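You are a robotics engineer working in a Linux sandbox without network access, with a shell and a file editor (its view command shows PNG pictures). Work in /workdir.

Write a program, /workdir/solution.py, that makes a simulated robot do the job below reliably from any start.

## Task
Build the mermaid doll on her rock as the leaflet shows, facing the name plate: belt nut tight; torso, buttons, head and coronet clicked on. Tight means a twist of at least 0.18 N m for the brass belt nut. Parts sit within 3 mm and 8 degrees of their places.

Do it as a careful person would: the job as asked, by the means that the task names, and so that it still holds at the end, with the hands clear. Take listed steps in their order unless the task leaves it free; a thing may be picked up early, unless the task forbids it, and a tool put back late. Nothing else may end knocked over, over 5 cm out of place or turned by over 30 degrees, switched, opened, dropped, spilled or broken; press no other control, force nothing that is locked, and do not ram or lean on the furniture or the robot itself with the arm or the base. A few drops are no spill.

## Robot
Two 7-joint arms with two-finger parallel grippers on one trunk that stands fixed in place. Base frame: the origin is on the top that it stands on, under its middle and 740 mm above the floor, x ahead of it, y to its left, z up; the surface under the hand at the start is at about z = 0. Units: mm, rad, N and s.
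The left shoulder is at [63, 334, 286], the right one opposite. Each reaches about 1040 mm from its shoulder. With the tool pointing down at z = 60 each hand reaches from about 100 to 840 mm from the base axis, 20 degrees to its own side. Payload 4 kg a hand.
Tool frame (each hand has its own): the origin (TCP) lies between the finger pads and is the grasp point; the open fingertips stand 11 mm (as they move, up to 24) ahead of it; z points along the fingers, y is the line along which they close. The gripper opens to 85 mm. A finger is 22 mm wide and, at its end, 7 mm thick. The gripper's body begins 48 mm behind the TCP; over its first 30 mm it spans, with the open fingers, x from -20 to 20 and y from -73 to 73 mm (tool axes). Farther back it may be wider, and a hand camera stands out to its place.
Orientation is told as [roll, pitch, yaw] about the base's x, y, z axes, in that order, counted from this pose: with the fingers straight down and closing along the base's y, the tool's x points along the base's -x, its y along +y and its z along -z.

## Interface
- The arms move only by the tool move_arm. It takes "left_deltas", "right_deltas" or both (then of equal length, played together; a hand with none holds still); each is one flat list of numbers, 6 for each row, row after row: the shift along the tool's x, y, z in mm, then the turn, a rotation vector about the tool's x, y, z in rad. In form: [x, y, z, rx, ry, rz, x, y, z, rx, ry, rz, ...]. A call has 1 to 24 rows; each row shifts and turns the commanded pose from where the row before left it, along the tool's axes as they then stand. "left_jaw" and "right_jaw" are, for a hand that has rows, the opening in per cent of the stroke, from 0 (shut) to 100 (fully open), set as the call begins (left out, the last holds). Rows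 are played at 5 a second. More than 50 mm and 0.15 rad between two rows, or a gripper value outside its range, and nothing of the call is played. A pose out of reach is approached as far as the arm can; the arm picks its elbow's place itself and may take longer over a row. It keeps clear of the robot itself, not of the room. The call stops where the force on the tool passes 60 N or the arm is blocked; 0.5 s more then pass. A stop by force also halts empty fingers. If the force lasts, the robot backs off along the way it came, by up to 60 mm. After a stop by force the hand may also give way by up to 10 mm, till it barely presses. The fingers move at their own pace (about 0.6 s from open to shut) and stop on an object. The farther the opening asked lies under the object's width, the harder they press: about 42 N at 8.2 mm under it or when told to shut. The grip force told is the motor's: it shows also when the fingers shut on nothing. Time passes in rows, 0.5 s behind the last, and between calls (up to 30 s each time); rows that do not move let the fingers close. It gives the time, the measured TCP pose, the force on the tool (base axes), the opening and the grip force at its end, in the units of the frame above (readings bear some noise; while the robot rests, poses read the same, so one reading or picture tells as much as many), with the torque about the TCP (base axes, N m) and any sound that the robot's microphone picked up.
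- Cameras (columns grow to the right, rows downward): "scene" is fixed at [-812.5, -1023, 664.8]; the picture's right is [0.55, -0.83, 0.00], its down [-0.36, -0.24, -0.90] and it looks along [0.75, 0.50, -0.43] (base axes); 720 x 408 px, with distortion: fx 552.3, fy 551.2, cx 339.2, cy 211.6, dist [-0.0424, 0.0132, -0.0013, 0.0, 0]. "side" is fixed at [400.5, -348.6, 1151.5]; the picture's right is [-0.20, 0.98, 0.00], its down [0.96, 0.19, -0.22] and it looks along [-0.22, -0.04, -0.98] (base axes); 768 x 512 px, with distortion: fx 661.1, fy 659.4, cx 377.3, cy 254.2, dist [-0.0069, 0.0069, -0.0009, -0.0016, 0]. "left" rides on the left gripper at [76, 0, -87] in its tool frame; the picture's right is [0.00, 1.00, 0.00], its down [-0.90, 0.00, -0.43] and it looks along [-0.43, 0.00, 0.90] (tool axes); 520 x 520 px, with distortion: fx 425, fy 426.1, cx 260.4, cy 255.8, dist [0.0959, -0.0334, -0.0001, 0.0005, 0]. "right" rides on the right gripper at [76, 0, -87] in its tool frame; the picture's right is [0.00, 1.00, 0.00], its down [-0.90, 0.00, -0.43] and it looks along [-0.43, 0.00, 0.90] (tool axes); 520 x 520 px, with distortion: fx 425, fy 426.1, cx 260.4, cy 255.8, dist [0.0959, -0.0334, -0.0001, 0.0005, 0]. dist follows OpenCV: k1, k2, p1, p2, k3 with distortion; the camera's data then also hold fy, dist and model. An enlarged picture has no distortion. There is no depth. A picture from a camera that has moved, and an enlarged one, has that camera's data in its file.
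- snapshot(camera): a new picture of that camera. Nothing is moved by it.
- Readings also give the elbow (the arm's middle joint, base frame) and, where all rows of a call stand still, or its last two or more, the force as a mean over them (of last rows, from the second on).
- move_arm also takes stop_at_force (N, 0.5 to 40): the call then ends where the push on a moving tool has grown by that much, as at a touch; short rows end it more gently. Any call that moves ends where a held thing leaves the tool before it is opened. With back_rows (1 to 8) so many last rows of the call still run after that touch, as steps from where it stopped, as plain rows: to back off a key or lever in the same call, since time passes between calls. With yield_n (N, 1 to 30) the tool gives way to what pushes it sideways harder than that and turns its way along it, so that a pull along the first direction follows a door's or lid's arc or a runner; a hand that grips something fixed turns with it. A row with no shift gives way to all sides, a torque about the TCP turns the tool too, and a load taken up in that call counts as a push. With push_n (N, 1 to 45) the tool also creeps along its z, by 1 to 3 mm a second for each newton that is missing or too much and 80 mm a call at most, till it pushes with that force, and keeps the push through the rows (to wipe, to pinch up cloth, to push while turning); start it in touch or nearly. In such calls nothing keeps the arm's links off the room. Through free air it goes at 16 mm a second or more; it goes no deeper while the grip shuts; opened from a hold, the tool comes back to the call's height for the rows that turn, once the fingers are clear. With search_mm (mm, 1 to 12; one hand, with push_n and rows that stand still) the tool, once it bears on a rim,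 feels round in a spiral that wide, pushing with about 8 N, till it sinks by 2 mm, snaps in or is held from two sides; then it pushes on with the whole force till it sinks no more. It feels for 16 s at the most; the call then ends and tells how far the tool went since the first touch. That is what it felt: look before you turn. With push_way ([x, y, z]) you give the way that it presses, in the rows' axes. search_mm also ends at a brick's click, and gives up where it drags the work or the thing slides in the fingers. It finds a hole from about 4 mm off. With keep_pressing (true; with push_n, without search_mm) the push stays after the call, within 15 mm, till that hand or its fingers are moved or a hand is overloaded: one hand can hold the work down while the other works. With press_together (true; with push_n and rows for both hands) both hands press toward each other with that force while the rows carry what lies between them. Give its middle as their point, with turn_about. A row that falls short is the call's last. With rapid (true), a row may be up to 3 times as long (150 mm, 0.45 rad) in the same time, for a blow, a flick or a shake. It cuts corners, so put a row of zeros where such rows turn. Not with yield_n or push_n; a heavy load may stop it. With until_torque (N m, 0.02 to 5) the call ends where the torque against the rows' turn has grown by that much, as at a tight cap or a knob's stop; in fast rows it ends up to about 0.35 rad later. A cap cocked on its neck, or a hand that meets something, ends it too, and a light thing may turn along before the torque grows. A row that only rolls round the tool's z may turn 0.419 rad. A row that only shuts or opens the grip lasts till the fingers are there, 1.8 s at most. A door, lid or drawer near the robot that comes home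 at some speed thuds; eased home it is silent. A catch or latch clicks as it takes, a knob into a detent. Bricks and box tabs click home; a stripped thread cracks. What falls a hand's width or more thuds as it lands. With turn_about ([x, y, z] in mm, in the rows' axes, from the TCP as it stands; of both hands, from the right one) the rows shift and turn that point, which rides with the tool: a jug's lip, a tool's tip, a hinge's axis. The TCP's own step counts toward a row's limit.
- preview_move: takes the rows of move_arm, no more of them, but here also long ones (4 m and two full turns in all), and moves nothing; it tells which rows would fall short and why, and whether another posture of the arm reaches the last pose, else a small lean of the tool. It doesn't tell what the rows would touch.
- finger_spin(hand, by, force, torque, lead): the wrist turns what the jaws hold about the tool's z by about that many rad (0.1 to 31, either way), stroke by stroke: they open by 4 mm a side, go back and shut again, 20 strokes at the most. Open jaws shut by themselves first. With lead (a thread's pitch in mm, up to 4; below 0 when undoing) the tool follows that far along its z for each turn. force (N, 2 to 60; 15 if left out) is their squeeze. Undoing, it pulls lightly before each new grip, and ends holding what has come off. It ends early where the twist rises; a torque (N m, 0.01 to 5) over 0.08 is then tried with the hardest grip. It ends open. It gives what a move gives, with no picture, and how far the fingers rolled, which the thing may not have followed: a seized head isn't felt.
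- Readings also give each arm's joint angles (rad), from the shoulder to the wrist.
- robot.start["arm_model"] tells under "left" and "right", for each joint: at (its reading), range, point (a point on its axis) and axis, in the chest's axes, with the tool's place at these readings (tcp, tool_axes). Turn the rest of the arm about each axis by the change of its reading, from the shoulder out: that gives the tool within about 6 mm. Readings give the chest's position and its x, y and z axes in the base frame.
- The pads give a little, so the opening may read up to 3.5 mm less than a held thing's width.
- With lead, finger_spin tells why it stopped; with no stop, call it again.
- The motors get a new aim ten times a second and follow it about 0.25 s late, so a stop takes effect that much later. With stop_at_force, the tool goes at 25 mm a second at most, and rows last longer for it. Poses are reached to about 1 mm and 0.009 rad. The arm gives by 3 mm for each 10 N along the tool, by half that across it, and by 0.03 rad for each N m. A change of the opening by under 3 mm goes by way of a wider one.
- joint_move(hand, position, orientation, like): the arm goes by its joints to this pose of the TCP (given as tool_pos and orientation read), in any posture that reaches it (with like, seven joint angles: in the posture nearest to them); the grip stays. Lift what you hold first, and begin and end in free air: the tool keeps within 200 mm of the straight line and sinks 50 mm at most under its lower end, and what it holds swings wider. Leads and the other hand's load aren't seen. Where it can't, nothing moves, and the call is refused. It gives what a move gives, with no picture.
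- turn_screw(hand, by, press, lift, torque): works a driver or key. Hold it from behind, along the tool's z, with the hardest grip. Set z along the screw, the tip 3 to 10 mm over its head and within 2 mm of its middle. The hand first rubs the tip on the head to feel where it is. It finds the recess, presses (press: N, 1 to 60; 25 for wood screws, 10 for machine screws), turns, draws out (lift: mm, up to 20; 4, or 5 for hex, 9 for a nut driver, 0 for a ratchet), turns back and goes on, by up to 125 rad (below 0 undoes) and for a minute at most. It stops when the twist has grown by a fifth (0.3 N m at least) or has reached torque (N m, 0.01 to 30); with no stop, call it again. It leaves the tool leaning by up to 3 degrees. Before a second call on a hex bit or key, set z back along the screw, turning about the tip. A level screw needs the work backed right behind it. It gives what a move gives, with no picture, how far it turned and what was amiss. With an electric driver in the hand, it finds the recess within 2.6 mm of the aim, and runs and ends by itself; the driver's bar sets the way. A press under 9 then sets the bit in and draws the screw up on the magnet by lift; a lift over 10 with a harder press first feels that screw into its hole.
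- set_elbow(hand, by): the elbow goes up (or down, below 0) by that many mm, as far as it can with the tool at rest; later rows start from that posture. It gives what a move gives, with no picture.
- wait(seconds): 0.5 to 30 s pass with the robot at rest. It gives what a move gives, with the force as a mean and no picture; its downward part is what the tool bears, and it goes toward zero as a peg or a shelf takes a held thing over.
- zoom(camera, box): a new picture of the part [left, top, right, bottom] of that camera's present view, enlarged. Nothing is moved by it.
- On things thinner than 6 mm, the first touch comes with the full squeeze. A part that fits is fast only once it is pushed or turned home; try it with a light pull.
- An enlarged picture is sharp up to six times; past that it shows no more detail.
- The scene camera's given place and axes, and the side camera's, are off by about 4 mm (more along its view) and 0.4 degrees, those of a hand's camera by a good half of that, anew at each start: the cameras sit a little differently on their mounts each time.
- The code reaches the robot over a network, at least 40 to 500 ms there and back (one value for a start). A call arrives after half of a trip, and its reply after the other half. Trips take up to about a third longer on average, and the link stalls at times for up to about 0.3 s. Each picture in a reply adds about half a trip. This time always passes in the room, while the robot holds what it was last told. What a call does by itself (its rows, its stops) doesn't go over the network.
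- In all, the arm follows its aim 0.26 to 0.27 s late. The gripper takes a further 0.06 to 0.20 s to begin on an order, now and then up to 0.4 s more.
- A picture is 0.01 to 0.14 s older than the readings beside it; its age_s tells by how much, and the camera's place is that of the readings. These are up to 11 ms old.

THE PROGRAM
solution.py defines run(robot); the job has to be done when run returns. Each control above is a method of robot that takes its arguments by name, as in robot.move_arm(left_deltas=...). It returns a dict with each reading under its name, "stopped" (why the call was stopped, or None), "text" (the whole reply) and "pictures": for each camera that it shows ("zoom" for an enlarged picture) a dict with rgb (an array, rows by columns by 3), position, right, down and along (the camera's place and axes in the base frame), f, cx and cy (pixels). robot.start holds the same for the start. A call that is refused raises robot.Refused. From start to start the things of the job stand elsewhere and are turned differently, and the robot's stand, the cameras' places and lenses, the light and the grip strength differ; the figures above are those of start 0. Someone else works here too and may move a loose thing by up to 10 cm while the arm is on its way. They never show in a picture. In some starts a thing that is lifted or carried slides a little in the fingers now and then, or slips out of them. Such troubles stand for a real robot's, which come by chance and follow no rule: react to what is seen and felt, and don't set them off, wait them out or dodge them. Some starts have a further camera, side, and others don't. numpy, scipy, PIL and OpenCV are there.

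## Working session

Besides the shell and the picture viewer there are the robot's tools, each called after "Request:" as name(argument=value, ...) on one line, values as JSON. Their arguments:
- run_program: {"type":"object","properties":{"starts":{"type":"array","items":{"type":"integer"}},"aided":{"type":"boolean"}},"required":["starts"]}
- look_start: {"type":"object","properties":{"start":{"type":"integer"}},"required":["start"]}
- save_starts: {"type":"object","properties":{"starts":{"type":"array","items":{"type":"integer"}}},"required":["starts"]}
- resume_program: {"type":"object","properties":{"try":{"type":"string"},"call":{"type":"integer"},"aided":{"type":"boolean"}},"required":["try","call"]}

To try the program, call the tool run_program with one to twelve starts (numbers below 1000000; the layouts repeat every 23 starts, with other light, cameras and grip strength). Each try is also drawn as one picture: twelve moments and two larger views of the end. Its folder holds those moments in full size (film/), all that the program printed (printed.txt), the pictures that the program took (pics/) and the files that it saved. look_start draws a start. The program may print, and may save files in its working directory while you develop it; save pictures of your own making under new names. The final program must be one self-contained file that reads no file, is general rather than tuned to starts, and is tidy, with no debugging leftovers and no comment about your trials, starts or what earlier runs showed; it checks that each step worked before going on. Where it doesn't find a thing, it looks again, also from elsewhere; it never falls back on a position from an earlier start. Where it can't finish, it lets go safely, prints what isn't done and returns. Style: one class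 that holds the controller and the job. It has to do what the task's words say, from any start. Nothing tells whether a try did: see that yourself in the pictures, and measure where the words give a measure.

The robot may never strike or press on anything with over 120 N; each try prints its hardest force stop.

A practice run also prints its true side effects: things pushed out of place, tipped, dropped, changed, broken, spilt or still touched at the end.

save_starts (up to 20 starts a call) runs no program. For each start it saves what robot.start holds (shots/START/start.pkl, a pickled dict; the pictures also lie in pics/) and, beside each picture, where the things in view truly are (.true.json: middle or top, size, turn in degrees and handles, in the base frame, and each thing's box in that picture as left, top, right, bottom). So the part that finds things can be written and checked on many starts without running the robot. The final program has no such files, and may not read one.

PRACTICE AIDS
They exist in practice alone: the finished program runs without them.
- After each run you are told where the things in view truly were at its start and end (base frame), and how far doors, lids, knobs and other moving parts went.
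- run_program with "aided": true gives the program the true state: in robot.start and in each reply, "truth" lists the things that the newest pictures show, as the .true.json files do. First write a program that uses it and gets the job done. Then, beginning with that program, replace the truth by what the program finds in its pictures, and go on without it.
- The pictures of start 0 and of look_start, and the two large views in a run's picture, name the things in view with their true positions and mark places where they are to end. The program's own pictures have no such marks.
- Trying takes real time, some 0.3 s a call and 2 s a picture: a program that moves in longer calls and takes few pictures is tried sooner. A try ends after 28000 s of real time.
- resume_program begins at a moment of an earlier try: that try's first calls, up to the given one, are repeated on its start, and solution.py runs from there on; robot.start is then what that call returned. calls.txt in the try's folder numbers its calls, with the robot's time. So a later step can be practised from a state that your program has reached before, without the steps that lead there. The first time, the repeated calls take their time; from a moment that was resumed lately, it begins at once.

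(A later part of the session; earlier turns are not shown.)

```bash
cd /workdir; sed -n 1240,1620p mer.py
```

```text
        rocking = np.array([self.frame(yaw=turn, pitch=5)[:3, 2] for turn in range(0, 360, 45)])
        for *down, offset in sorted(hull.equations.tolist(), key=lambda plane: -plane[3]):
            spin = 90 - np.degrees(np.arctan2(down[1], down[0]))
            lie = self.frame(roll=-np.degrees(np.arccos(np.clip(-down[2], -1, 1)))) @ self.frame(yaw=spin)
            if (self.carry(lie, rim) @ rocking.T).min(0).max() < offset + 0.12:
                lie = lie @ self.frame(yaw=self.wrap(spin, period or 1e-3) - spin)
                if all(max((other @ turn)[2, :3] @ lie[2, :3] for turn in self.spins(name)) < 0.9 for other in found):
                    found.append(self.shifted(lie, -self.carry(lie, centre) - UP * offset))
        return found

    def guesses(self, name, point, rest):
        """A thing at a point, lying in one way, at each turn."""
        turns = self.turns(name, 12) if abs(rest[2, 2]) > 0.99 else range(0, 360, 12)
        return [self.frame(*point, turn) @ rest for turn in turns]

    def level(self, point):
        """The height of the rock's top, the tray or the table under a point."""
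        rock, tray = (np.abs(self.carry(np.linalg.inv(self.poses[name]), point)[:2] - middle) / size
                      if name in self.poses else np.full(2, np.inf)
                      for name, middle, size in (("rock", 0, (101, 77)), ("tray", -5, (103, 123))))
        return 28.0 if np.hypot(*rock) < 1 else 8.0 if tray.max() < 1 else 0.0

    def along_sight(self, view, point, rise):
        """The shift by which a point gets higher and yet stays where it is in a view."""
        way = view["pose"][:3, 3] - point
        return way * rise / way[2]

    def stands_out(self, name, colour):
        """Whether a part can't be mistaken for a thing of this colour."""
        if colour not in COLOURS:
            return False
        hue, strength = COLOURS[colour][:2]
        return self.mismatch(strength * self.frame(yaw=hue)[:2, 0], self.shapes[name][0]["colour"]) > 4.5

    def level_behind(self, view, point):
        """The height of the surface that a view shows behind a point: a low part, the rock, the tray or the table."""
        pixel = self.project(view, point[None])
        depth = self.first_hits(view, pixel, self.company(view, "rock", "tray"))[0][0]
        height = view["pose"][2, 3] + min(depth, 1e4) * self.rays(view, pixel)[0, 2]
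        if 0 < height < 45:
            return height
        return next(level for level in (28, 8, 0) if level <= self.level(point + self.along_sight(view, point, level)))

    def spot(self, view, name, rests=None):
        """Guesses, the best first, of where a thing stands, or lies in one of these ways, in a picture from above."""
        under = self.on_level(view, view["centre"] - [0, 30], 0)
        guesses = [guess for rest in rests or [np.eye(4)] for guess in self.guesses(name, under, rest)]
        known, found = self.company(view, *(("rock", "tray") if rests else ())), []
        for match in self.matches(view, self.shapes[name], guesses, np.inf, 30 if rests else 5, (), 20 * bool(rests)):
            place = self.middle(name, match.pose)
            pixels = self.project(view, self.carry(match.pose, self.clouds[name][::7]))
            shown = ((pixels > 0) & (pixels < PICTURE)).all(1) & (self.first_hits(view, pixels, view["hand"])[1] < 0)
            behind = self.first_hits(view, self.project(view, place[None]), known)[2][0]
            taken = name in PARTS and behind and not (rests and self.stands_out(name, behind))
            far = self.room is not None and np.linalg.norm(place - self.room[:3, 3]) > (700 if rests else 560)
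            barred = self.room_gap(place[None], not rests or name in ON_TRAY) < -20
            if match.score > 0.15 and shown.mean() > 0.8 and not (taken or far or barred):
                away = np.linalg.norm(place[:2] - self.missing[name][:2, 3]) if name in self.missing else np.inf
                found.append((-match.score - 0.2 * np.exp(-away / 100), len(found), match.pose))
        return [pose for _, _, pose in sorted(found)[:5 if name in PALE else 3]]

    def faced(self, view, pose, span, otherwise):
        """A head's pose, turned on its axis by up to span so that its face lies where it is seen, if it is seen."""
        face, skull = ([piece for piece in self.shapes["head"] if (piece["colour"] in FACE) == kind]
                       for kind in (True, False))
        others = self.company(view, "head") + [(skull, pose)]
        match = self.best(self.fit([view], face, pose @ self.frame(yaw=turn), (0.2, 0.2, 0.2, 0, 0, 8), 2, others)
                          for turn in range(-span, span + 1, 12))
        turn = self.yaw_of(np.linalg.inv(pose) @ match.pose)
        return pose @ self.frame(yaw=turn) if match.score > SEEN else otherwise

    def shows_underside(self, view, name, pose):
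        """Whether the end that is the top at this pose shows a part's hole or the frill's flutes."""
        radii, turn = np.arange(17, 23) if name == "frill" else np.arange(0, 7, 0.5), np.radians(np.arange(0, 360, 2))
        rings = np.stack([np.outer(radii, of(turn)) for of in (np.cos, np.sin, np.zeros_like)], -1)
        pixels = self.project(view, self.carry(self.flipped(name, pose), rings)).astype(np.float32)
        grey = np.log(cv2.GaussianBlur(view["rgb"].mean(-1), (0, 0), 1.5) + 0.03)
        shades = cv2.remap(grey, pixels, None, cv2.INTER_LINEAR, borderMode=cv2.BORDER_REPLICATE)
        if name == "frill":
            return np.linalg.norm(np.fft.rfft(shades.mean(0))[28:70]) > 1.08
        return np.percentile(shades[-3:], 10) - shades[:-3].min() > 0.45

    def right_end_up(self, view, name, pose):
        """This pose or the flipped one, for the parts whose ends differ in their faces rather than their outlines."""
        sight = view["pose"][:3, 3] - self.middle(name, pose)
        facing = pose[:3, 2] @ sight / np.linalg.norm(sight)
        if abs(facing) > 0.6 and (PARTS[name].shape in ("urchin", "button") or name == "frill" and name in self.taken):
            pose = pose if facing > 0 else self.flipped(name, pose)
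            return self.flipped(name, pose) if self.shows_underside(view, name, pose) else pose
        return pose

    def examine(self, hand, name, guess, doubt, turns):
        """Measure a thing that is within doubt (mm) of a guess, turned by about one of the turns."""
        view = self.close_up(hand, self.carry(guess, self.clouds[name]), doubt + 5)
        shape, others = self.shapes[name], self.company(view, name)
        starts = [match.pose for match in self.matches(view, shape, [self.turned(guess, turn) for turn in turns],
                                                       doubt, 3, others)] if doubt > 4 else []
        lean = 3 if guess[2, 3] > 50 or self.lean_of(guess) > 1 else 0
        spread = (3, 3, 0.2 * lean, lean, lean, 6 if len(self.turns(name, 1)) > 1 or self.is_tipped(guess) else 0)
        reach = max(3, np.ptp(self.clouds[name], axis=0).max() / 20)
        near, *rest = (self.fit([view], shape, start, spread, reach, others, self.frame(*self.middle(name, start)))
                       for start in [guess] + starts)
        match = self.best([near] + [other for other in rest if other.score > near.score + 0.03])
        if name in PARTS and name in self.missing and doubt > 4:
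            match = match._replace(pose=self.right_end_up(view, name, match.pose))
            if name == "head" and not self.is_tipped(guess):
                match = match._replace(pose=self.faced(view, match.pose, 180, self.turned(match.pose, 140)))
        return match, view

    def fit_lying(self, views, name, start, others):
        """Fit a part that may lie in any way; it counts less where it is hidden, has no room or was missed before."""
        match = self.fit(views, self.shapes[name], start, (4, 4, 4 if views[1:] else 1, 7, 7, 7), 3 + len(views[1:]),
                         others, self.frame(*self.middle(name, start)))
        points = self.carry(match.pose, self.clouds[name][::5])
        depths = self.first_hits(views[0], self.project(views[0], points), others)[0]
        shown = (depths > self.carry(views[0]["inverse"], points)[:, 2] - 3).mean()
        missed = sum(np.linalg.norm(points.mean(0) - place) < 20 for place in self.blanks)
        barred = self.room_gap(points.mean(0)[None], False) < -12
        return match._replace(score=match.score * min(shown / 0.6, 1) - 0.05 * missed - 0.15 * barred)

    def tipped_further(self, name, pose, lean):
        """A part's pose, tipped about its middle by so much toward each side."""
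        middle = self.frame(*self.carry(pose, self.clouds[name].mean(0)))
        count = int(np.ceil((22 if name == "head" else 16) * np.sin(np.radians(lean))))
        axes = [self.frame(yaw=360 * k / count)[:3, 0] @ (pose[:3, :3].T if name == "head" else np.eye(3))
                for k in range(count)]
        return [middle @ self.twist(np.r_[0, 0, 0, np.radians(lean) * axis]) @ np.linalg.inv(middle) @ pose
                for axis in axes]

    def recognise_lying(self, hand, view, name):
        """Find a part that may have fallen, from above and then from the side as well."""
        rests, found, enough = self.rests(name), [], SEEN * (1.3 if name in ("necklace", "coronet") else 1)
        for guess in self.spot(view, name, rests):
            point = self.middle(name, guess)
            level = self.level_behind(view, point)
            shift = self.along_sight(view, point, level)
            top = self.close_up(hand, self.carry(guess, self.clouds[name]) + shift, 20)
            others = self.company(top)
            for rest in rests:
                starts = self.guesses(name, np.r_[(point + shift)[:2], level], rest)
                found += [(self.fit_lying([top], name, start.pose, others), top)
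                          for start in self.matches(top, self.shapes[name], starts, 25, 2, others)]
        found.sort(key=lambda each: -each[0].score)
        if not found or found[0][0].score < 0.8 * enough:
            return
        first, top = found[0]
        hand = self.go_and_see(hand, self.middle(name, first.pose), 230, (15, 0, 28, -12), name)
        views = [top, self.close_up(hand, self.carry(first.pose, self.clouds[name]), 20)]
        others = self.company(views[1])
        starts = [self.shifted(match.pose, self.along_sight(top, self.middle(name, match.pose), rise))
                  for match in [match for match, seen in found if seen is top][:6] for rise in (0, 9)]
        match = self.best(self.fit_lying(views, name, start, others) for start in starts)
        leaning = self.best(self.fit_lying(views, name, start, others)
                            for lean in range(16, 180 if name == "head" else 40, 16)
                            for start in self.tipped_further(name, match.pose, lean))
        match = leaning if leaning.score > match.score + 0.02 else match
        if match.score > enough:
            self.poses[name] = self.settled(views, name, match.pose)

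    def settled(self, views, name, pose):
        """How a part lies whose outline fits this pose; where its ends look alike, as it was last known to."""
        likely = self.missing[name][:3, 2] if name in self.taken and name != "necklace" else UP
        if name in ("frill", "nut", "necklace") and pose[:3, 2] @ likely < 0:
            pose = self.flipped(name, pose)
        for view in views[::-1]:
            pose = self.right_end_up(view, name, pose)
        if pose[2, 2] < 0:
            return self.flipped(name, self.levelled(name, self.flipped(name, pose)))
        return self.levelled(name, pose)

    def levelled(self, name, pose):
        """A part's pose, set flat on the level under it if it is nearly so."""
        x, y, z = self.middle(name, pose) - self.middle(name, self.frame(yaw=self.yaw_of(pose)))
        level = self.level([x, y, z])
        stands = self.lean_of(pose) < (25 if name == "urchin" else TIPPED) and abs(z - level) < 4.5
        return self.frame(x, y, level, self.yaw_of(pose)) if stands else pose

    def recognise_rock(self, hand, view):
        """Find the rock by its outline, and tell its front from its back by the pins and what stands on it."""
        before = self.missing.get("rock", np.eye(4))
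        doll = {name: self.missing[name] for name in self.mounted}
        shape = self.merged(before, dict(doll, rock=before))
        for guess in self.spot(view, "boulder"):
            rough, close = self.examine(hand, "boulder", guess, 20, (-8, -4, 0, 4, 8))
            match = self.best(self.fit([close], shape, self.turned(rough.pose, back + turn), (3, 3, 0, 0, 0, 3), 5,
                                       self.company(close)) for back in (0, 180) for turn in (-5, 0, 5))
            if match.score > SEEN:
                self.poses["rock"] = match.pose
                self.poses.update({name: match.pose @ np.linalg.inv(before) @ pose for name, pose in doll.items()})
                return

    def recognise_tray(self, hand, view):
        """Find the tray by its outline and what is still on it, and with it those parts."""
        names = [name for name in ON_TRAY if name not in self.taken]
        layout = {name: self.frame(*ON_TRAY[name]) for name in names}
        shape = self.merged(np.eye(4), dict(layout, tray=np.eye(4)))
        middle = self.frame(*self.middle("tray", np.eye(4))[:2])
        before = self.missing.get("tray")
        for guess in [before] * (before is not None) + self.spot(view, "tray"):
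            rough, close = self.examine(hand, "tray", guess, 20, (-8, -4, 0, 4, 8))
            starts = [rough.pose @ middle @ self.frame(yaw=turn) @ np.linalg.inv(middle) for turn in (0, 90, 180, 270)]
            match = self.best(self.fit([close], shape, start, (3, 3, 0, 0, 0, 2), 6) for start in [guess] + starts)
            if match.score > 0.9 * SEEN:
                self.poses["tray"] = match.pose
                if before is None or np.linalg.norm(match.pose - before) > 5:
                    self.poses.update({name: match.pose @ pose for name, pose in layout.items()})
                return

    def recognise(self, hand, view, name):
        if name == "rock":
            return self.recognise_rock(hand, view)
        if name == "tray":
            return self.recognise_tray(hand, view)
        if name in HANGING and "tray" in self.poses:
            guesses, turns = [self.poses["tray"] @ self.frame(*ON_TRAY[name])], (0, -12, 12)
        else:
            guesses, turns = [] if name in self.missing else self.spot(view, name), self.turns(name, 12)
        for guess in guesses:
            match, _ = self.examine(hand, name, guess, 16, turns)
            if match.score > SEEN:
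                self.poses[name] = match.pose
                return
        if name in self.missing:
            self.recognise_lying(hand, view, name)

    def stations(self, names):
        """Places to look down on: where these things were last seen, round the rock, and along the table."""
        for name in names:
            if name in self.missing and name not in self.poses:
                yield self.missing[name][:2, 3], 420
        if self.room is not None:
            for across, back in ((-260, 0), (210, 0), (-280, 140), (-280, -130), (-120, -160), (120, -160), (280, 80),
                                 (380, -150), (-520, -100)):
                yield self.carry(self.room, [across, back, 0])[:2], 520
        for x, y in itertools.product((280, 400, 160), (20, -350, 350)):
            yield (x, y), 520

    def search(self, *names):
        """Look down from one place after another until all these things are found."""
        for place, distance in self.stations(names):
            point = np.r_[place, 0]
            hand = min(HANDS, key=lambda hand: np.linalg.norm(point - SHOULDER[hand]) + 200 * (hand != self.hand))
            try:
                self.go_and_see(hand, point, distance, (-25, -10))
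            except Setback:
                continue
            view = self.snapshot(self.hand)
            for name in names:
                if name not in self.poses:
                    self.recognise(self.hand, view, name)
            if all(name in self.poses for name in names):
                return
        raise Setback("not found: %s" % ", ".join(name for name in names if name not in self.poses))

    def lose(self, *names):
        self.missing.update({name: self.poses.pop(name) for name in names if name in self.poses})
        if "rock" not in names:
            self.mounted = [name for name in self.mounted if name not in names]

    def calibrate(self, hand):
        """Find how a camera sits on its mount from four views of the rock, or of parts within the hand's reach."""
        for name in [name for name in ("rock", *PARTS) if name in self.poses]:
            point = self.middle(name, self.poses[name])
            stands = [pose for cost, _, pose in self.viewpoints(hand, point, 320, (0, -25)) if cost < 3]
            rolls = np.array([self.posture(hand, pose)[6] for pose in stands])
            if len(stands) > 12 and np.ptp(rolls) > 3.5:
                break
        else:
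            return
        pose, views = self.poses[name], []
        group = {name: pose} if name == "rock" else {
            other: at for other, at in self.poses.items() if other in PARTS and np.linalg.norm(at - pose) < 150}
        shape = self.merged(pose, group)
        self.use(hand)
        for roll in np.linspace(rolls.min(), rolls.max(), 4):
            self.travel(hand, stands[np.abs(rolls - roll).argmin()], STROKE)
            views.append(self.close_up(hand, self.carry(pose, np.vstack([piece["points"] for piece in shape])), 12))
        mount = self.mount[hand]
        for reach, turns in ((14, (0,)), (5, (-5, 0, 5, 175, 180, 185) if name == "rock" else (0,)), (2, (0,))):
            match = self.best(self.fit(views, shape, self.turned(pose, turn), (4, 4, 0, 0, 0, 3), reach,
                                       camera=(3, 3, 3, 0.2, 0.2, 0.2)) for turn in turns)
            pose, mount = match.pose, mount @ match.mount
            views = [dict(view, pose=view["pose"] @ match.mount) for view in views]
        if match.score < SEEN:
            self.lose(*group)
            raise Setback("the %s camera could not be calibrated" % hand)
        self.mount[hand] = mount
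        if name == "rock":
            self.poses[name] = pose

    def survey(self):
        """Find the rock, the tray and the loose parts, and calibrate both cameras."""
        if "rock" not in self.poses:
            self.search("rock")
        first = self.hand
        self.calibrate(first)
        self.room = self.poses["rock"]
        self.search("tray", *(name for name in PARTS if name not in ON_TRAY))
        self.calibrate("right" if first == "left" else "left")

    # ------------------------------------------------------------------ taking a part

    def see_load(self, hand, free=False):
        """Measure how a part lies between the fingers; returns the view."""
        name, held, width = self.load[hand]
        if self.has_slipped(hand):
            raise Setback("the %s has slipped out" % name)
        view = self.close_up(hand, self.carry(self.tool(hand) @ held, self.clouds[name]), 8)
        pose, others = view["tool"] @ held, self.company(view, name)
        axes = view["tool"] @ self.frame(z=self.fingertip(width) - 5)
        turn = bool(PARTS[name].period) or abs(held[2, 2]) < 0.8
        firm = (1, 0.5, 0.2, 1.5, 1.5, 4 * turn) if free else (0.4, 0.2, 0.1, 0.4, 0.7, turn)
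        match, slid = (self.fit([view], self.shapes[name], pose, spread, reach, others, axes)
                       for spread, reach in ((firm, 2), ((2, 0.4, 3, 1, 6, 3 * turn), 7)))
        pose = slid.pose if slid.score > match.score + 0.07 else match.pose
        if name == "head":
            pose = self.faced(view, pose, 12, pose)
        self.load[hand] = Load(name, np.linalg.inv(view["tool"]) @ pose, width)
        self.aim[hand] = view["tool"]
        return view

    def doubt(self, name):
        """Give up where a part seemed to be, so that it is looked for again."""
        self.blanks.append(self.carry(self.poses[name], self.clouds[name].mean(0)))
        self.lose(name, *["tray"] * (name in ON_TRAY and name not in self.taken))

    def grasp(self, name, choice, squeeze=STROKE):
        """Come down on a part, looking on the way, and shut the fingers to so far under its width."""
        _, hand, grip, width = choice
        planned, pads = self.poses[name], self.frame(z=self.fingertip(width) - 4)
        tool = (planned if self.is_tipped(planned) else self.upright(planned)) @ grip
        self.use(hand)
        self.travel(hand, self.shifted(tool, UP * 70), width + 12)
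        for height, doubt in ((14, 12), (0, 3)):
            turns = (0, -10, 10) if PARTS[name].period or self.is_tipped(planned) else (0,)
            match, view = self.examine(hand, name, self.poses[name], doubt, turns)
            if match.score < STILL_SEEN:
                self.doubt(name)
                raise Setback("the %s is not where it was" % name)
            self.poses[name], self.aim[hand] = match.pose, view["tool"]
            if np.linalg.norm(self.carry(match.pose - planned, self.clouds[name]), axis=1).mean() > 7:
                raise Setback("the %s has moved" % name)
            change, place = match.pose @ np.linalg.inv(planned), (tool @ pads)[:3, 3]
            goal = self.turned(tool @ pads, self.yaw_of(change)) @ np.linalg.inv(pads)
            goal = self.shifted(goal, self.carry(change, place) - place + UP * height)
            level = self.shifted(goal, UP * max(view["tool"][2, 3] - goal[2, 3] - 8, 0))
            if self.move(hand, level, goal, step=5 if height else 3, stop_at_force=7, rest=1)["stopped"]:
                self.failed.append((hand, tool))
                raise Setback("the fingers met something on their way to the %s" % name)
        self.jaws(hand, width - squeeze)
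        if abs(self.opening(hand) + 0.5 - width) > 3.5:
            self.failed.append((hand, tool))
            self.doubt(name)
            raise Setback("the fingers did not shut on the %s" % name)
        held = np.linalg.inv(self.tool(hand)) @ self.poses[name]
        self.load[hand] = Load(name, self.shifted(held, [0, -(held @ grip)[1, 3], 0]), width)
        self.slipped, self.setbacks = False, 0
        self.taken.add(name)
        self.lose(name)
        self.see_load(hand, free=True)

    def lift(self, name, choice):
        self.grasp(name, choice)
        self.check(self.rise(choice.hand, 18, step=3, stop_at_force=12))
        self.check(self.rise(choice.hand, 55 - min(self.clouds[name][:, 2].min(), 0) / 2, step=5, stop_at_force=15))

    def let_go(self, hand, rise, back=0):
        """Open the fingers a little, draw them back and then up; returns where the part was let go."""
        name, held, _ = self.load[hand]
        pose = self.tool(hand) @ held
        self.jaws(hand, self.opening(hand) + 8)
        self.load[hand], self.poses[name] = None, pose
        away = self.aim[hand] @ self.frame(z=-back)
        self.check(self.move(hand, self.shifted(away, UP * (5 if back else 20)), self.shifted(away, UP * max(rise, 25)),
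                             step=(6, 25)))
        return pose

    def leave(self, hand, back=0):
        """Let a part go on the table; unless it stands there, it will have to be looked for."""
        name = self.load[hand].name
        pose = self.let_go(hand, 70, back)
```

```bash
cd /workdir; sed -n 1620,2060p mer.py
```

```text
        pose = self.let_go(hand, 70, back)
        if self.is_tipped(pose) or pose[2, 3] > 5:
            self.lose(name)
        else:
            self.poses[name] = self.frame(*pose[:2, 3], 0, self.yaw_of(pose))

    def set_down(self, hand):
        """Put the part that a hand holds on a free spot of the table."""
        self.see_load(hand)
        tool, back = self.choose_place(hand), self.retreat(hand)
        self.travel(hand, self.shifted(tool, UP * 45))
        self.move(hand, self.shifted(tool, UP * 7), self.shifted(tool, -UP), step=(5, 1.2), stop_at_force=3)
        self.leave(hand, back)

    def slide(self, name):
        """Shift a part that stands on the table, just clear of it, to where it is easier to take, if that can be."""
        if self.is_tipped(self.poses[name]) or self.poses[name][2, 3] > 3:
            return False
        choice, place = self.choose_slide(name)
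        if choice is None:
            return False
        shift, hand = place[:3, 3] - self.poses[name][:3, 3], choice.hand
        self.grasp(name, choice, 3 if name == "fin" else 6)
        start = self.aim[hand]
        self.check(self.move(hand, self.shifted(start, UP * 3), self.shifted(start, shift + UP * 3), step=(2, 5),
                             stop_at_force=8))
        self.rise(hand, -3.5, step=1, stop_at_force=3)
        self.leave(hand)
        return True

    def move_out(self, name, spare):
        """Take a part in any way and set it down on a free spot, as upright as can be, if it can be taken."""
        found = [(choice.cost + way[0], k, choice) for k, choice in enumerate(self.all_takes(name, STEEP, spare))
                 for way in self.rightings(name, choice.grip, choice.width)[:1]]
        if found:
            self.lift(name, min(found)[2])
            self.set_down(self.hand)
        return bool(found)

    def rake(self, name):
        """Drag a part into the open with shut fingers behind it or on top of it, in another way each time."""
        ways = list(itertools.islice(self.rakes(name), 1 + self.raked[name] % 5))
        if not ways:
            return False
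        hand, touch, stroke, presses = ways[-1]
        self.raked[name] += 1
        self.use(hand)
        self.travel(hand, self.shifted(touch, UP * 45), 0)
        reply = self.move(hand, self.shifted(touch, UP * 12), self.shifted(touch, UP * -5 * presses), step=(4, 1),
                          stop_at_force=2.5)
        if reply["stopped"]:
            self.rise(hand, -1.2, rest=1)
        self.move(hand, self.shifted(self.aim[hand], stroke), step=4, stop_at_force=8)
        self.poses[name] = self.shifted(self.poses[name], stroke / 2)
        self.lose(name)
        self.check(self.rise(hand, 45, step=8))
        return True

    def make_room(self, name):
        """Slide the nearest loose part away from this one, if there is one that can be slid."""
        near = sorted((np.linalg.norm(pose[:2, 3] - self.poses[name][:2, 3]), other)
                      for other, pose in self.poses.items() if other in PARTS and other not in (name, *self.mounted))
        return any(self.slide(other) for distance, other in near if distance < 110)

    def take(self, name):
        """Get a part into a hand, with a grip in which it can be fitted."""
        for turn in range(6):
            if name in ON_TRAY and name not in self.taken and "tray" not in self.poses:
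                self.search("tray")
            if name not in self.poses:
                self.search(name)
            choice = self.choose(name, self.poses[name], spare=int(turn < 4))
            if (choice is None or choice.cost > 36 and turn == 0) and self.slide(name):
                continue
            if choice:
                return self.lift(name, choice)
            if not (self.move_out(name, 1) or self.make_room(name) or self.move_out(name, 0) or self.rake(name)):
                self.doubt(name)
                break
        raise Setback("there is no free grip on the %s" % name)

    # ------------------------------------------------------------------ fitting a part

    def see_doll(self, hand, *unsure):
        """Measure where the rock now stands with all that is on it; unsure parts don't count."""
        doll = {name: self.poses[name] for name in ("rock", *self.mounted)}
        sure = {name: pose for name, pose in doll.items() if name not in unsure}
        points = np.vstack([self.carry(pose, self.clouds[name][::5]) for name, pose in doll.items()])
        view = self.close_up(hand, points, 3)
        rock, others = doll["rock"], self.company(view, *sure)
        match = self.fit([view], self.merged(rock, sure), rock, (2, 2, 0, 0, 0, 1), 4, others)
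        if match.score < (STILL_SEEN if self.setbacks > 1 else SEEN):
            self.lose(*doll)
            raise Setback("the rock is not where it was")
        self.poses.update({name: match.pose @ np.linalg.inv(rock) @ pose for name, pose in doll.items()})

    def peg_of(self, name):
        """The pieces of its host's shape that a part goes over."""
        part = PARTS[name]
        return [piece for piece in self.shapes[part.host] if piece["colour"] in ("brass", "wood")
                and np.linalg.norm(piece["middle"][:2] - part.place[:2]) < 3]

    def see_peg(self, hand, name):
        """Measure a part's host and then its peg alone."""
        part = PARTS[name]
        seat, host = self.seat(name), self.poses[part.host]
        view = self.close_up(hand, self.carry(seat, [[0, 0, max(part.peg - 45, -8)], [0, 0, part.peg]]), 38)
        others = self.company(view, part.host)
        if part.host != "rock":
            host = self.fit([view], self.shapes[part.host], host, (0.7, 0.7, 0, 0, 0, 1), 2, others).pose
        peg = self.peg_of(name)
        rest = [piece for piece in self.shapes[part.host] if all(piece is not other for other in peg)]
        self.poses[part.host] = self.fit([view], peg, host, (0.6, 0.6, 0, 0, 0, 0), 2, others + [(rest, host)]).pose

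    def sight_height(self, name, tool):
        """How far above its seat a held part must be for the camera to see the tip of its peg."""
        seat, peg = self.seat(name), PARTS[name].peg
        eye = self.carry(tool, CAMERA[:3, 3])
        for height in peg + np.arange(30, 110, 10):
            view = dict(pose=self.frame(*eye + UP * height), f=1.0, centre=np.zeros(2))
            view["pose"] = view["pose"] @ POINTING_DOWN
            view["inverse"] = np.linalg.inv(view["pose"])
            pixels = self.project(view, self.carry(seat, [[0, 0, peg + 8]]))
            if self.first_hits(view, pixels, [(self.shapes[name], self.shifted(seat, UP * height))])[1][0] < 0:
                return height
        return peg + 70

    def lower(self, hand, goal, peg):
        """Look at a held part and bring it down to a goal until it touches; returns how far above it stays."""
        here = self.see_load(hand)["tool"]
        tool = goal @ np.linalg.inv(self.load[hand].pose)
        way = here[2, 3] - tool[2, 3]
        marks = [(way - 0.7, 1.5), (way - 7, 1.0), (peg - 30, 2.0), (6, 5.0)]
        marks = [(height, step) for k, (height, step) in enumerate(marks)
                 if 0 < height < min([way] + [mark[0] for mark in marks[:k]])] + [(-1, 1.5)]
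        self.move(hand, *(self.shifted(tool, UP * height) for height, _ in marks), step=[step for _, step in marks],
                  stop_at_force=6)
        return self.tool(hand)[2, 3] - tool[2, 3]

    def insert(self, hand, goal, peg, enough):
        """Lower a part onto its peg; where it bears on the tip or a step, try again a little to one side."""
        centre, lowest, tries, free = np.zeros(3), peg, 0, self.force(hand)
        for _ in range(24):
            offset = centre + PECKS[tries] * (1 if lowest > peg - 3 else 0.7)
            left = self.lower(hand, self.shifted(goal, offset), peg)
            if left < enough or self.clicked:
                return
            tries += 1
            if left < lowest - 3:
                centre, lowest, tries = offset, left, 0
            if tries == len(PECKS):
                break
            self.rise(hand, 2.5, step=2.5, rest=3)
            side = (self.force(hand) - free) * [1, 1, 0]
            if np.linalg.norm(side) > 1.3:
                centre, tries = offset + side * (0.7 / np.linalg.norm(side) + 0.15), 0
        raise Setback("the %s does not go down on its peg" % self.load[hand].name)

    def press(self, hand, name):
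        """Press down, harder each time, until there is a click."""
        for force in (14, 24, 36):
            if not self.clicked:
                self.rise(hand, -force / 3 - 6, step=1.2, stop_at_force=force)
        if self.clicked:
            self.fast.add(name)

    def clear_height(self, name):
        """How far above its seat a held part is clear of its peg and of the doll round it."""
        seat, points = self.seat(name), self.obstacles()
        top = points[np.linalg.norm(points[:, :2] - seat[:2, 3], axis=1) < 60, 2].max()
        return max(top - seat[2, 3] - self.clouds[name][:, 2].min(), PARTS[name].peg) + 12

    def put(self, hand):
        """Bring the part that a hand holds down on its peg and let it go."""
        name, held, width = self.load[hand]
        part, grip, seat = PARTS[name], np.linalg.inv(held), self.seat(name)
        points, now = self.around(name, seat), np.linalg.inv(self.aim[hand])
        cost, _, spin = min((self.ending(hand, name, spin @ grip, width, seat, points, 0)
                             + 1.2 * np.linalg.norm(self.untwist(now @ seat @ spin @ grip)[3:]), k, spin)
                            for k, spin in enumerate(self.spins(name)))
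        fall, tool, clear = self.fall(name, grip, width), seat @ spin @ grip, self.clear_height(name)
        if cost == np.inf or self.setbacks > 2:
            self.failed.append((hand, tool))
            self.set_down(hand)
            raise Setback("the %s can't be fitted with this grip" % name)
        over = self.shifted(tool, UP * max(self.sight_height(name, tool), clear + 3))
        aside = self.lean_of(tool @ POINTING_DOWN) > 42 or self.gap(hand, over, width, points, 0.5) < 3
        self.use(hand)
        if aside:
            self.go_and_see(hand, self.carry(seat, UP * part.peg), 260, (0, -12, -25))
        else:
            self.travel(hand, over)
        self.see_doll(hand)
        self.see_peg(hand, name)
        goal, self.clicked = self.seat(name) @ spin, False
        if aside:
            self.travel(hand, self.shifted(goal @ grip, UP * (clear + 20)))
        self.check(self.move(hand, self.shifted(goal @ grip, UP * clear), step=18, rest=3))
        self.see_load(hand)
        tool = self.shifted(goal, UP * (part.peg + 3)) @ np.linalg.inv(self.load[hand].pose)
        way = self.aim[hand][2, 3] - tool[2, 3]
        self.check(self.move(hand, self.shifted(tool, UP * max(way - 4, 3)), self.shifted(tool, UP * 3), tool,
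                             step=(3, 5, 1.5), stop_at_force=7, rest=3))
        if part.fixing == "thread":
            enough = 9
        elif part.peg > 20:
            enough = 4.5 + min(fall, 10)
        else:
            enough = max(part.peg - 5, 0.55 * part.peg)
        self.insert(hand, self.shifted(goal, UP * fall), part.peg - fall, enough)
        if part.fixing == "click":
            self.press(hand, name)
        self.mounted.append(name)
        self.let_go(hand, part.peg - fall + 25)

    # ------------------------------------------------------------------ checking a part and putting it right

    def inspect(self, name):
        """Measure a part on its peg: how far it stands above its seat and how far it is turned."""
        part, shape = PARTS[name], self.shapes[name]
        top = int(np.clip(self.poses[name][2, 3] - self.seat(name)[2, 3], 0, part.peg))
        hand = self.go_and_see(self.hand, self.middle(name, self.seat(name)), 190 + 0.6 * part.peg, (0, 15, -12, -25))
        self.see_doll(hand, name)
        seat = self.seat(name)
        view = self.close_up(hand, np.vstack([self.carry(self.shifted(seat, UP * height), self.clouds[name])
                                              for height in (0, top)]), 10)
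        others, spread = self.company(view, name), (0.5, 0.5, 3, 1.5, 1.5, 8 * bool(part.period))
        low = self.frame(*seat[:3, 3], self.yaw_of(self.poses[name]))
        match = self.fit([view], shape, low, spread, 4, others)
        if match.score < 1.6 * SEEN:
            turns = (0, -14, 14, -28, 28, -42, 42) if part.period else (0,)
            starts = [self.shifted(self.turned(low, turn), UP * height)
                      for height in range(0, top + 12, 6) for turn in turns[:3 if height else None]]
            other = self.best(self.fit([view], shape, start, spread, 4, others) for start in starts)
            match = other if other.score > match.score + 0.03 else match
        self.poses[name] = match.pose
        if match.score < STILL_SEEN:
            self.lose(name)
            raise Setback("the %s is not on its peg" % name)
        height = match.pose[2, 3] - seat[2, 3]
        if height < SEATED:
            self.poses[name] = self.fit([view], shape, self.frame(*seat[:3, 3], self.yaw_of(match.pose)),
                                        (0.4, 0.4, 0, 0, 0, spread[5]), 2, others).pose
        if name == "head":
            self.poses[name] = self.faced(view, self.poses[name], 24, self.poses[name])
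        return height, self.wrap(self.yaw_of(self.poses[name]) - self.yaw_of(seat), part.period) if part.period else 0

    def poke(self, name, *wishes, **options):
        """The hand, made ready, and the tool's pose for touching a part with the fingertips."""
        choice = (self.choose_poke(name, *wishes, **options)
                  or self.choose_poke(name, *wishes, **options, spare=0))
        if choice is None:
            raise Setback("the fingertips can't get at the %s" % name)
        self.use(choice.hand)
        return choice.hand, choice.grip

    def push_down(self, name):
        """Push a part home with a fingertip on either side of its peg."""
        part, cloud, seat = PARTS[name], self.clouds[name], self.seat(name)
        opening = 0 if part.fixing else 21 if name == "necklace" else 13
        out = np.hypot(cloud[:, 0], cloud[:, 1])
        top = cloud[(out >= opening / 2) & (out < opening / 2 + 9), 2].max()
        high = self.frame(*seat[:2, 3], self.poses[name][2, 3], self.yaw_of(self.poses[name]))
        low = self.shifted(high, UP * (seat[2, 3] - high[2, 3]))
        hand, tip = self.poke(name, (0, 0, top), opening, [high, low])
        over = self.shifted(low @ tip, UP * (max(part.peg, cloud[:, 2].max()) - top + 25))
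        self.travel(hand, over, opening)
        self.clicked = False
        self.move(hand, self.shifted(high @ tip, UP * 6), self.shifted(low @ tip, UP * 6),
                  self.shifted(low @ tip, UP * -4), step=(5, 3, 1.5), stop_at_force=8)
        if part.fixing == "click":
            self.press(hand, name)
        self.rise(hand, 10, step=5)
        self.check(self.move(hand, over, step=20))

    def grasp_on_peg(self, name, squeeze):
        choice = self.choose(name, self.poses[name])
        if choice is None:
            raise Setback("there is no free grip on the %s" % name)
        self.grasp(name, choice, squeeze)
        return choice.hand

    def take_off(self, name):
        """Take a part that has proved to be upside down off its peg, and set it down on the table."""
        hand = self.grasp_on_peg(name, STROKE)
        if self.rise(hand, self.clear_height(name) + 15, step=3, stop_at_force=4)["stopped"]:
            self.mounted.append(name)
            self.let_go(hand, PARTS[name].peg + 25)
            raise Setback("the %s does not come off" % name)
        self.fallen.discard(name)
        self.load[hand] = self.load[hand]._replace(pose=self.flipped(name, self.load[hand].pose))
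        self.set_down(hand)

    def turn_part(self, name, turn):
        """Grip a part on its peg and turn it, as far as it goes easily."""
        goal = self.turned(self.poses[name], turn)
        hand = self.grasp_on_peg(name, 4)
        grip = np.linalg.inv(self.load[hand].pose)
        pose = self.aim[hand] @ self.load[hand].pose
        turn = self.wrap(self.yaw_of(goal) - self.yaw_of(pose))
        arc = [self.turned(pose, step) @ grip for step in np.linspace(0, turn, 5 + int(abs(turn) / 3))[1:]]
        self.move(hand, *arc, until_torque=0.15, rest=2)
        self.mounted.append(name)
        self.let_go(hand, PARTS[name].peg + 25)

    def turn_fin(self, turn):
        """Nudge the fin round the rod by this turn, with shut fingers between its lobes."""
        pose, seat = self.poses["fin"], self.seat("fin")
        hand, tip = self.poke("fin", (0, -66, 3), 0, [pose, seat], clear=2.5)
        for slack in np.sign(turn) * np.arange(0, 25, 0.5):
            x, y, z = self.carry(np.linalg.inv(self.frame(yaw=slack) @ tip), self.clouds["fin"]).T
            if ((np.abs(x) < 11.3) & (np.abs(y) < 7.3) & (z < self.fingertip(0))).any():
                break
        self.travel(hand, self.shifted(pose @ tip, UP * 45), 0)
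        self.check(self.move(hand, pose @ tip, step=4, stop_at_force=6, rest=1))
        arc = [self.turned(pose, step) @ tip for step in np.linspace(0, turn + slack, 6)[1:]]
        self.move(hand, *arc, step=1.5, stop_at_force=6, rest=2)
        self.poses["fin"] = self.turned(pose, turn)
        self.check(self.move(hand, seat @ tip, self.shifted(seat @ tip, UP * 45), step=(3, 10)))

    def tighten(self):
        """Spin the nut down its thread until the twist rises."""
        seat = self.seat("nut")
        hand, tip = self.poke("nut", (0, 0, 5), PARTS["nut"].grips[0].width + 8, [seat], tilts=(0,))
        self.travel(hand, self.shifted(seat @ tip, UP * 50), PARTS["nut"].grips[0].width + 8)
        for _ in range(4):
            self.check(self.move(hand, seat @ tip, step=4, stop_at_force=7, rest=2))
            reply = self.call("finger_spin", hand=hand, by=20, force=20, torque=NUT_TORQUE, lead=1)
            self.aim[hand] = self.tool(hand)
            tip = self.turned(tip, self.yaw_of(self.aim[hand] @ np.linalg.inv(seat @ tip)))
            if "twist" in (reply["stopped"] or ""):
                self.fast.add("nut")
                break
        self.check(self.rise(hand, 50, step=10))

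    def add(self, name):
        """Take a part, fit it, check it and put right what is amiss."""
        part = PARTS[name]
        self.fitted.discard(name)
        if "rock" not in self.poses:
            self.search("rock")
        for mending in range(6):
            if name not in self.mounted:
                if not self.load[self.hand]:
                    self.take(name)
                self.put(self.hand)
            height, turn = self.inspect(name)
            if part.fixing == "thread" and height < 10 and (name not in self.fast or height > SEATED):
                self.tighten()
                if height < SEATED and name not in self.fast:
                    self.take_off(name)
            elif name == "frill" and name in self.fallen and 2.1 < height < 4.5:
                self.take_off(name)
            elif height > SEATED or part.fixing and name not in self.fast and mending < 2:
                self.push_down(name)
            elif abs(turn) < (7 if mending > 2 else 3.5 if name == "fin" else 4.5):
                self.fitted.add(name)
                return
            elif name == "fin":
                self.turn_fin(-turn)
            else:
                self.turn_part(name, -turn)
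        raise Setback("the %s does not sit right" % name)

    # ------------------------------------------------------------------ the job

    def note_fall(self, hand):
        """Note where a part that has left the fingers may be: on its peg, or somewhere under the hand."""
        name, held, _ = self.load[hand]
        pose, self.load[hand] = self.tool(hand) @ held, None
        if PARTS[name].host in self.poses and np.linalg.norm((pose - self.seat(name))[:2, 3]) < 6:
            self.poses[name] = pose
            self.mounted.append(name)
        else:
            self.missing[name] = pose
            self.fallen.add(name)
        if self.room is not None and np.linalg.norm((pose - self.room)[:2, 3]) < 200:
            self.struck |= self.fitted & set(FREE_TO_TURN) - ({"fin"} if "nut" in self.fast else set())

    def recover(self):
        """After a setback, note a part that has left the fingers and draw the hand up into free air."""
        hand = self.hand
        self.setbacks += 1
        if self.has_slipped(hand):
            self.note_fall(hand)
        if not self.load[hand]:
            self.jaws(hand, self.opening(hand) + 9)
        here = self.aim[hand] = self.tool(hand)
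        if here[2, 3] < 80 or not self.is_free(hand, [here], self.opening(hand), self.obstacles(), 25):
            self.rise(hand, 60, step=5, stop_at_force=15, rest=2)

    def attempt(self, step, *arguments):
        """Try a step several times; returns whether it was done."""
        for _ in range(10):
            try:
                step(*arguments)
                return True
            except (Setback, self.robot.Refused) as setback:
                print("Setback: %s." % setback)
                self.recover()
        return False

    def finish(self):
        """Set down what is still held and fold both arms away."""
        if self.load[self.hand]:
            self.set_down(self.hand)
        for hand in sorted(HANDS, key=lambda hand: hand != self.hand):
            self.park(hand)

    def assemble(self):
        if self.attempt(self.survey):
            for name in PARTS:
                if not self.attempt(self.add, name):
                    break
                while self.struck:
                    self.attempt(self.add, self.struck.pop())

    def within(self, seconds, step, *arguments):
        """Do a step, but break it off after so many seconds; returns whether it came to its end."""
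        self.deadline = self.readings["time"] + seconds
        try:
            step(*arguments)
        except Overdue:
            print("This takes too long.")
            return False
        return True

    def build(self):
        if not self.within(PATIENCE, self.assemble):
            self.within(30, self.recover)
        self.within(200, self.attempt, self.finish)
        left = [name for name in PARTS if name not in self.fitted]
        print("Not done: %s." % ", ".join(left) if left else "The mermaid is built.")


def run(robot):
    MermaidBuilder(robot).build()
```

```bash
sleep 240; cut -c1-520 /tmp/nomA.txt /tmp/nomB.txt
```

```text
0 True simtime 1016 ur:R12/15>12 st:L-12/27>12 se:R12/29>12 co:L24/18 slid L-12/22>12 fi:R34/33>34 pu:R24/17>24 bl:R-6/14>6 te:R-6/13>6 gr:R12/15>12 fr:R0/9>0 nu:R0/8>0 to:R0/6>0 ri:R0/13>0 le:R0/11>0 ri:R6/13>6 le:R0/7>0 ne:R0/10>0 he:R-12/14>12 wi:R0/8>0 co:R0/4>0 ['LOADHIT tray@take>lift:-2'] 19s
2 True simtime 1013 ur:R12/16>12 st:L-12/27>12 se:R6/28>6 co:L-26/24>26 fi:L0/13 slid R34/30>34 pu:R24/16>24 bl:R-6/14>6 te:R12/15>12 gr:R12/15>12 fr:R0/9>0 nu:R0/8>0 to:R0/6>0 ri:R0/13>0 le:R0/11>0 ri:R0/11>0 le:R0/7>0 ne:R0/10>0 he:R-12/14>12 wi:R0/8>0 co:R0/4>0 ['LOADHIT tray@take>lift:-2'] 18s
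8 True simtime 1072 ur:R12/16>12 st:L-12/28>12 se:L12/12 slid R12/34>12 co:L24/33>24 fi:L0/5 slid R34/34>34 pu:R12/15>12 bl:R-6/14>6 te:R-6/12>6 gr:R12/15>12 fr:R0/9>0 nu:R0/10>0 to:R0/6>0 ri:R0/13>0 le:R0/12>0 ri:R-6/12>6 le:R0/7>0 ne:R0/10>0 he:R-12/14>12 wi:R0/9>0 co:R0/4>0 ['LOADHIT tray@take>lift:-2'] 22s
20 True simtime 999 ur:R12/15>12 st:L-12/30>12 se:R12/31>12 co:L-12/20>12 fi:L0/10 slid R34/34>34 pu:R24/16>24 bl:R-6/14>6 te:R12/15>12 gr:R12/15>12 fr:R0/10>0 nu:R0/8>0 to:R0/6>0 ri:R0/13>0 le:R0/11>0 ri:R0/10>0 le:R0/7>0 ne:R0/10>0 he:R-12/14>12 wi:R0/8>0 co:R0/4>0 ['LOADHIT tray@take>lift:-2'] 18s
22 True simtime 999 ur:R12/16>12 st:L12/32>12 se:R12/29>12 co:L-26/25>26 fi:L0/5 slid R34/30>34 pu:R12/16>12 bl:R-6/14>6 te:R12/15>12 gr:R12/15>12 fr:R0/9>0 nu:R0/8>0 to:R0/6>0 ri:R0/13>0 le:R0/11>0 ri:R0/11>0 le:R0/7>0 ne:R0/10>0 he:R-12/14>12 wi:R0/8>0 co:R0/4>0 ['LOADHIT tray@take>lift:-2'] 18s
1 True simtime 932 ur:L0/5>0 st:R0/10>0 se:L0/20>0 co:L12/14>12 fi:R-26/28>26 pu:R-26/14>26 bl:R-6/7>6 te:L0/7>0 gr:L0/5>0 fr:L0/5>0 nu:L0/4>0 to:L0/4>0 ri:L0/11>0 le:L0/11>0 ri:L0/7>0 le:L0/7>0 ne:L0/10>0 he:L-12/14>12 wi:L0/8>0 co:L0/4>0 ['LOADHIT tray@take>lift:-2'] 14s
3 True simtime 893 ur:L0/7>0 st:R0/13>0 se:R-26/20>26 co:R-12/12>12 fi:R-26/24>26 pu:R-26/14>26 bl:R0/6>0 te:L0/7>0 gr:L0/5>0 fr:L0/4>0 nu:L0/4>0 to:L0/5>0 ri:L0/12>0 le:L0/12>0 ri:L0/11>0 le:L0/14>0 ne:L12/25>12 he:L-12/14>12 wi:L0/9>0 co:L0/8>0 ['LOADHIT tray@take>lift:-2'] 14s
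4 True simtime 920 ur:L0/6>0 st:R-6/29>6 se:R-12/16>12 co:R24/15 slid R-12/18>12 fi:R-26/24>26 pu:R-26/13>26 bl:R-6/7>6 te:L0/7>0 gr:L0/5>0 fr:L0/4>0 nu:L0/4>0 to:L0/4>0 ri:L0/12>0 le:L0/12>0 ri:L0/7>0 le:L0/7>0 ne:L0/10>0 he:L-12/14>12 wi:L0/9>0 co:L0/4>0 ['LOADHIT tray@take>lift:-2'] 15s
5 True simtime 915 ur:L0/6>0 st:R0/12>0 se:R-32/14 slid R-6/13>6 co:R-12/12>12 fi:R-26/24>26 pu:R-26/14>26 bl:R-6/7>6 te:L0/7>0 gr:L0/5>0 fr:L0/4>0 nu:L0/4>0 to:L0/4>0 ri:L0/11>0 le:L0/11>0 ri:L0/7>0 le:L0/7>0 ne:L0/10>0 he:L-12/14>12 wi:L0/8>0 co:L0/4>0 ['LOADHIT tray@take>lift:-2'] 16s
6 True simtime 929 ur:L0/6>0 st:R24/49 slid R-6/20>6 se:R24/27>24 co:R-12/13>12 fi:R-26/24>26 pu:L-6/12>6 bl:L0/5>0 te:L0/4>0 gr:L0/5>0 fr:L0/4>0 nu:L0/4>0 to:L0/4>0 ri:L0/11>0 le:L0/11>0 ri:L0/7>0 le:L0/7>0 ne:L0/10>0 he:L-12/14>12 wi:L0/8>0 co:L0/4>0 ['LOADHIT tray@take>lift:-2'] 13s
7 True simtime 902 ur:L0/6>0 st:R-6/17>6 se:R-26/19>26 co:R24/18>24 fi:R0/5 slid R-26/24>26 pu:R-12/13>12 bl:R-6/7>6 te:L0/7>0 gr:L0/5>0 fr:L0/4>0 nu:L0/4>0 to:L0/5>0 ri:L0/12>0 le:L0/12>0 ri:L0/10>0 le:L0/14>0 ne:L12/24>12 he:L-12/14>12 wi:L0/9>0 co:L0/7>0 ['LOADHIT tray@take>lift:-2'] 16s
9 True simtime 980 ur:L0/5>0 st:L34/52 slid R-6/24>6 se:L0/18>0 co:L12/14>12 fi:R-26/28>26 pu:R-26/14>26 bl:R-6/7>6 te:L0/7>0 gr:L0/5>0 fr:L0/4>0 nu:L0/4>0 to:L0/4>0 ri:L0/11>0 le:L0/11>0 ri:L0/7>0 le:L0/7>0 ne:L0/10>0 he:L-12/14>12 wi:L0/8>0 co:L0/4>0 ['LOADHIT tray@take>lift:-2'] 15s
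10 True simtime 955 ur:L0/5>0 st:R-26/39 slid R-6/16>6 se:L6/26>6 co:L12/15>12 fi:R-26/27>26 pu:L-6/12>6 bl:L0/5>0 te:L0/4>0 gr:L0/5>0 fr:L0/4>0 nu:L0/4>0 to:L0/4>0 ri:L0/11>0 le:L0/11>0 ri:L0/7>0 le:L0/7>0 ne:L0/10>0 he:L-12/14>12 wi:L0/8>0 co:L0/4>0 ['LOADHIT tray@take>lift:-2'] 13s
11 True simtime 983 ur:L0/5>0 st:R-12/25>12 se:L24/21 slid R-26/29>26 co:R-26/19>26 fi:R0/10 slid R-26/24>26 pu:L0/12>0 bl:L0/5>0 te:L0/4>0 gr:L0/5>0 fr:L0/4>0 nu:L0/4>0 to:L0/4>0 ri:L0/12>0 le:L0/12>0 ri:L0/9>0 le:L0/10>0 ne:L0/10>0 he:L-12/14>12 wi:L0/9>0 co:L0/4>0 ['LOADHIT tray@take>lift:-2'] 16s
12 True simtime 914 ur:L0/5>0 st:R-6/21>6 se:R-26/23>26 co:R-12/13>12 fi:R0/10 slid R-26/24>26 pu:L-6/12>6 bl:L0/5>0 te:L0/4>0 gr:L0/5>0 fr:L0/4>0 nu:L0/4>0 to:L0/4>0 ri:L0/11>0 le:L0/11>0 ri:L0/7>0 le:L0/7>0 ne:L0/10>0 he:L-12/14>12 wi:L0/8>0 co:L0/4>0 ['LOADHIT tray@take>lift:-2'] 15s
13 True simtime 939 ur:L0/5>0 st:R-6/18>6 se:L0/20>0 co:R24/22>24 fi:R-26/25>26 pu:R-26/14>26 bl:R-6/7>6 te:L0/7>0 gr:L0/5>0 fr:L0/4>0 nu:L0/4>0 to:L0/4>0 ri:L0/11>0 le:L0/11>0 ri:L0/7>0 le:L0/7>0 ne:L0/10>0 he:L-12/14>12 wi:L0/8>0 co:L0/4>0 ['LOADHIT tray@take>lift:-2'] 13s
14 True simtime 969 ur:L0/6>0 st:R-6/21>6 se:L0/19>0 co:R6/13 slid R-6/12>6 fi:R-26/24>26 pu:R-12/13>12 bl:R-6/7>6 te:L0/7>0 gr:L0/5>0 fr:L0/4>0 nu:L0/4>0 to:L0/4>0 ri:L0/11>0 le:L0/11>0 ri:L0/7>0 le:L0/7>0 ne:L0/10>0 he:L-12/14>12 wi:L0/8>0 co:L0/4>0 ['LOADHIT tray@take>lift:-2'] 15s
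15 True simtime 907 ur:L0/6>0 st:R0/10>0 se:R-26/19>26 co:L24/25>24 fi:R-26/28>26 pu:R-6/8>6 bl:R-6/7>6 te:L0/7>0 gr:L0/5>0 fr:L0/4>0 nu:L0/4>0 to:L0/4>0 ri:L0/11>0 le:L0/11>0 ri:L0/7>0 le:L0/7>0 ne:L0/10>0 he:L-12/14>12 wi:L0/8>0 co:L0/4>0 ['LOADHIT tray@take>lift:-2'] 14s
16 True simtime 908 ur:L0/5>0 st:R-32/48 slid R-6/15>6 se:R-26/23>26 co:R-12/13>12 fi:R-26/25>26 pu:L-6/12>6 bl:L0/5>0 te:L0/4>0 gr:L0/4>0 fr:L0/4>0 nu:L0/4>0 to:L0/5>0 ri:L0/12>0 le:L0/12>0 ri:L0/7>0 le:L0/7>0 ne:L0/9>0 he:L-12/14>12 wi:L0/9>0 co:L0/4>0 ['LOADHIT tray@take>lift:-2'] 14s
17 True simtime 897 ur:L0/6>0 st:R6/26>6 se:R-12/18>12 co:R-12/13>12 fi:R0/10 slid R-26/25>26 pu:L-6/12>6 bl:L0/5>0 te:L0/4>0 gr:L0/5>0 fr:L0/4>0 nu:L0/4>0 to:L0/4>0 ri:L0/11>0 le:L0/11>0 ri:L0/13>0 le:L0/9>0 ne:L0/10>0 he:L-12/14>12 wi:L0/8>0 co:L0/4>0 ['LOADHIT tray@take>lift:-2'] 15s
18 True simtime 961 ur:L0/5>0 st:L34/52 slid R-6/22>6 se:L0/17>0 co:L12/14>12 fi:R-26/31>26 pu:R-26/13>26 bl:R-6/7>6 te:L0/7>0 gr:L0/4>0 fr:L0/4>0 nu:L0/4>0 to:L0/4>0 ri:L0/11>0 le:L0/11>0 ri:L0/7>0 le:L0/7>0 ne:L0/10>0 he:L-12/14>12 wi:L0/8>0 co:L0/4>0 ['LOADHIT tray@take>lift:-2'] 14s
19 True simtime 989 ur:L0/5>0 st:R-6/22>6 se:R-12/22>12 co:R-32/15 slid L24/25>24 fi:R-26/31>26 pu:L-6/11>6 bl:L0/5>0 te:L0/6>0 gr:L0/4>0 fr:L0/4>0 nu:L0/4>0 to:L0/4>0 ri:L0/11>0 le:L0/11>0 ri:L0/7>0 le:L0/7>0 ne:L0/10>0 he:L-12/14>12 wi:L0/8>0 co:L0/4>0 ['LOADHIT tray@take>lift:-2'] 14s
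21 True simtime 918 ur:L-12/13>12 st:R0/16>0 se:R-26/11 slid R-12/16>12 co:R-12/13>12 fi:R34/27>34 pu:L-6/12>6 bl:L0/5>0 te:L0/4>0 gr:L0/5>0 fr:L0/4>0 nu:L0/4>0 to:L0/4>0 ri:L0/12>0 le:L0/12>0 ri:L0/7>0 le:L0/7>0 ne:L0/10>0 he:L-12/14>12 wi:L0/9>0 co:L0/4>0 ['LOADHIT tray@take>lift:-2'] 15s
```

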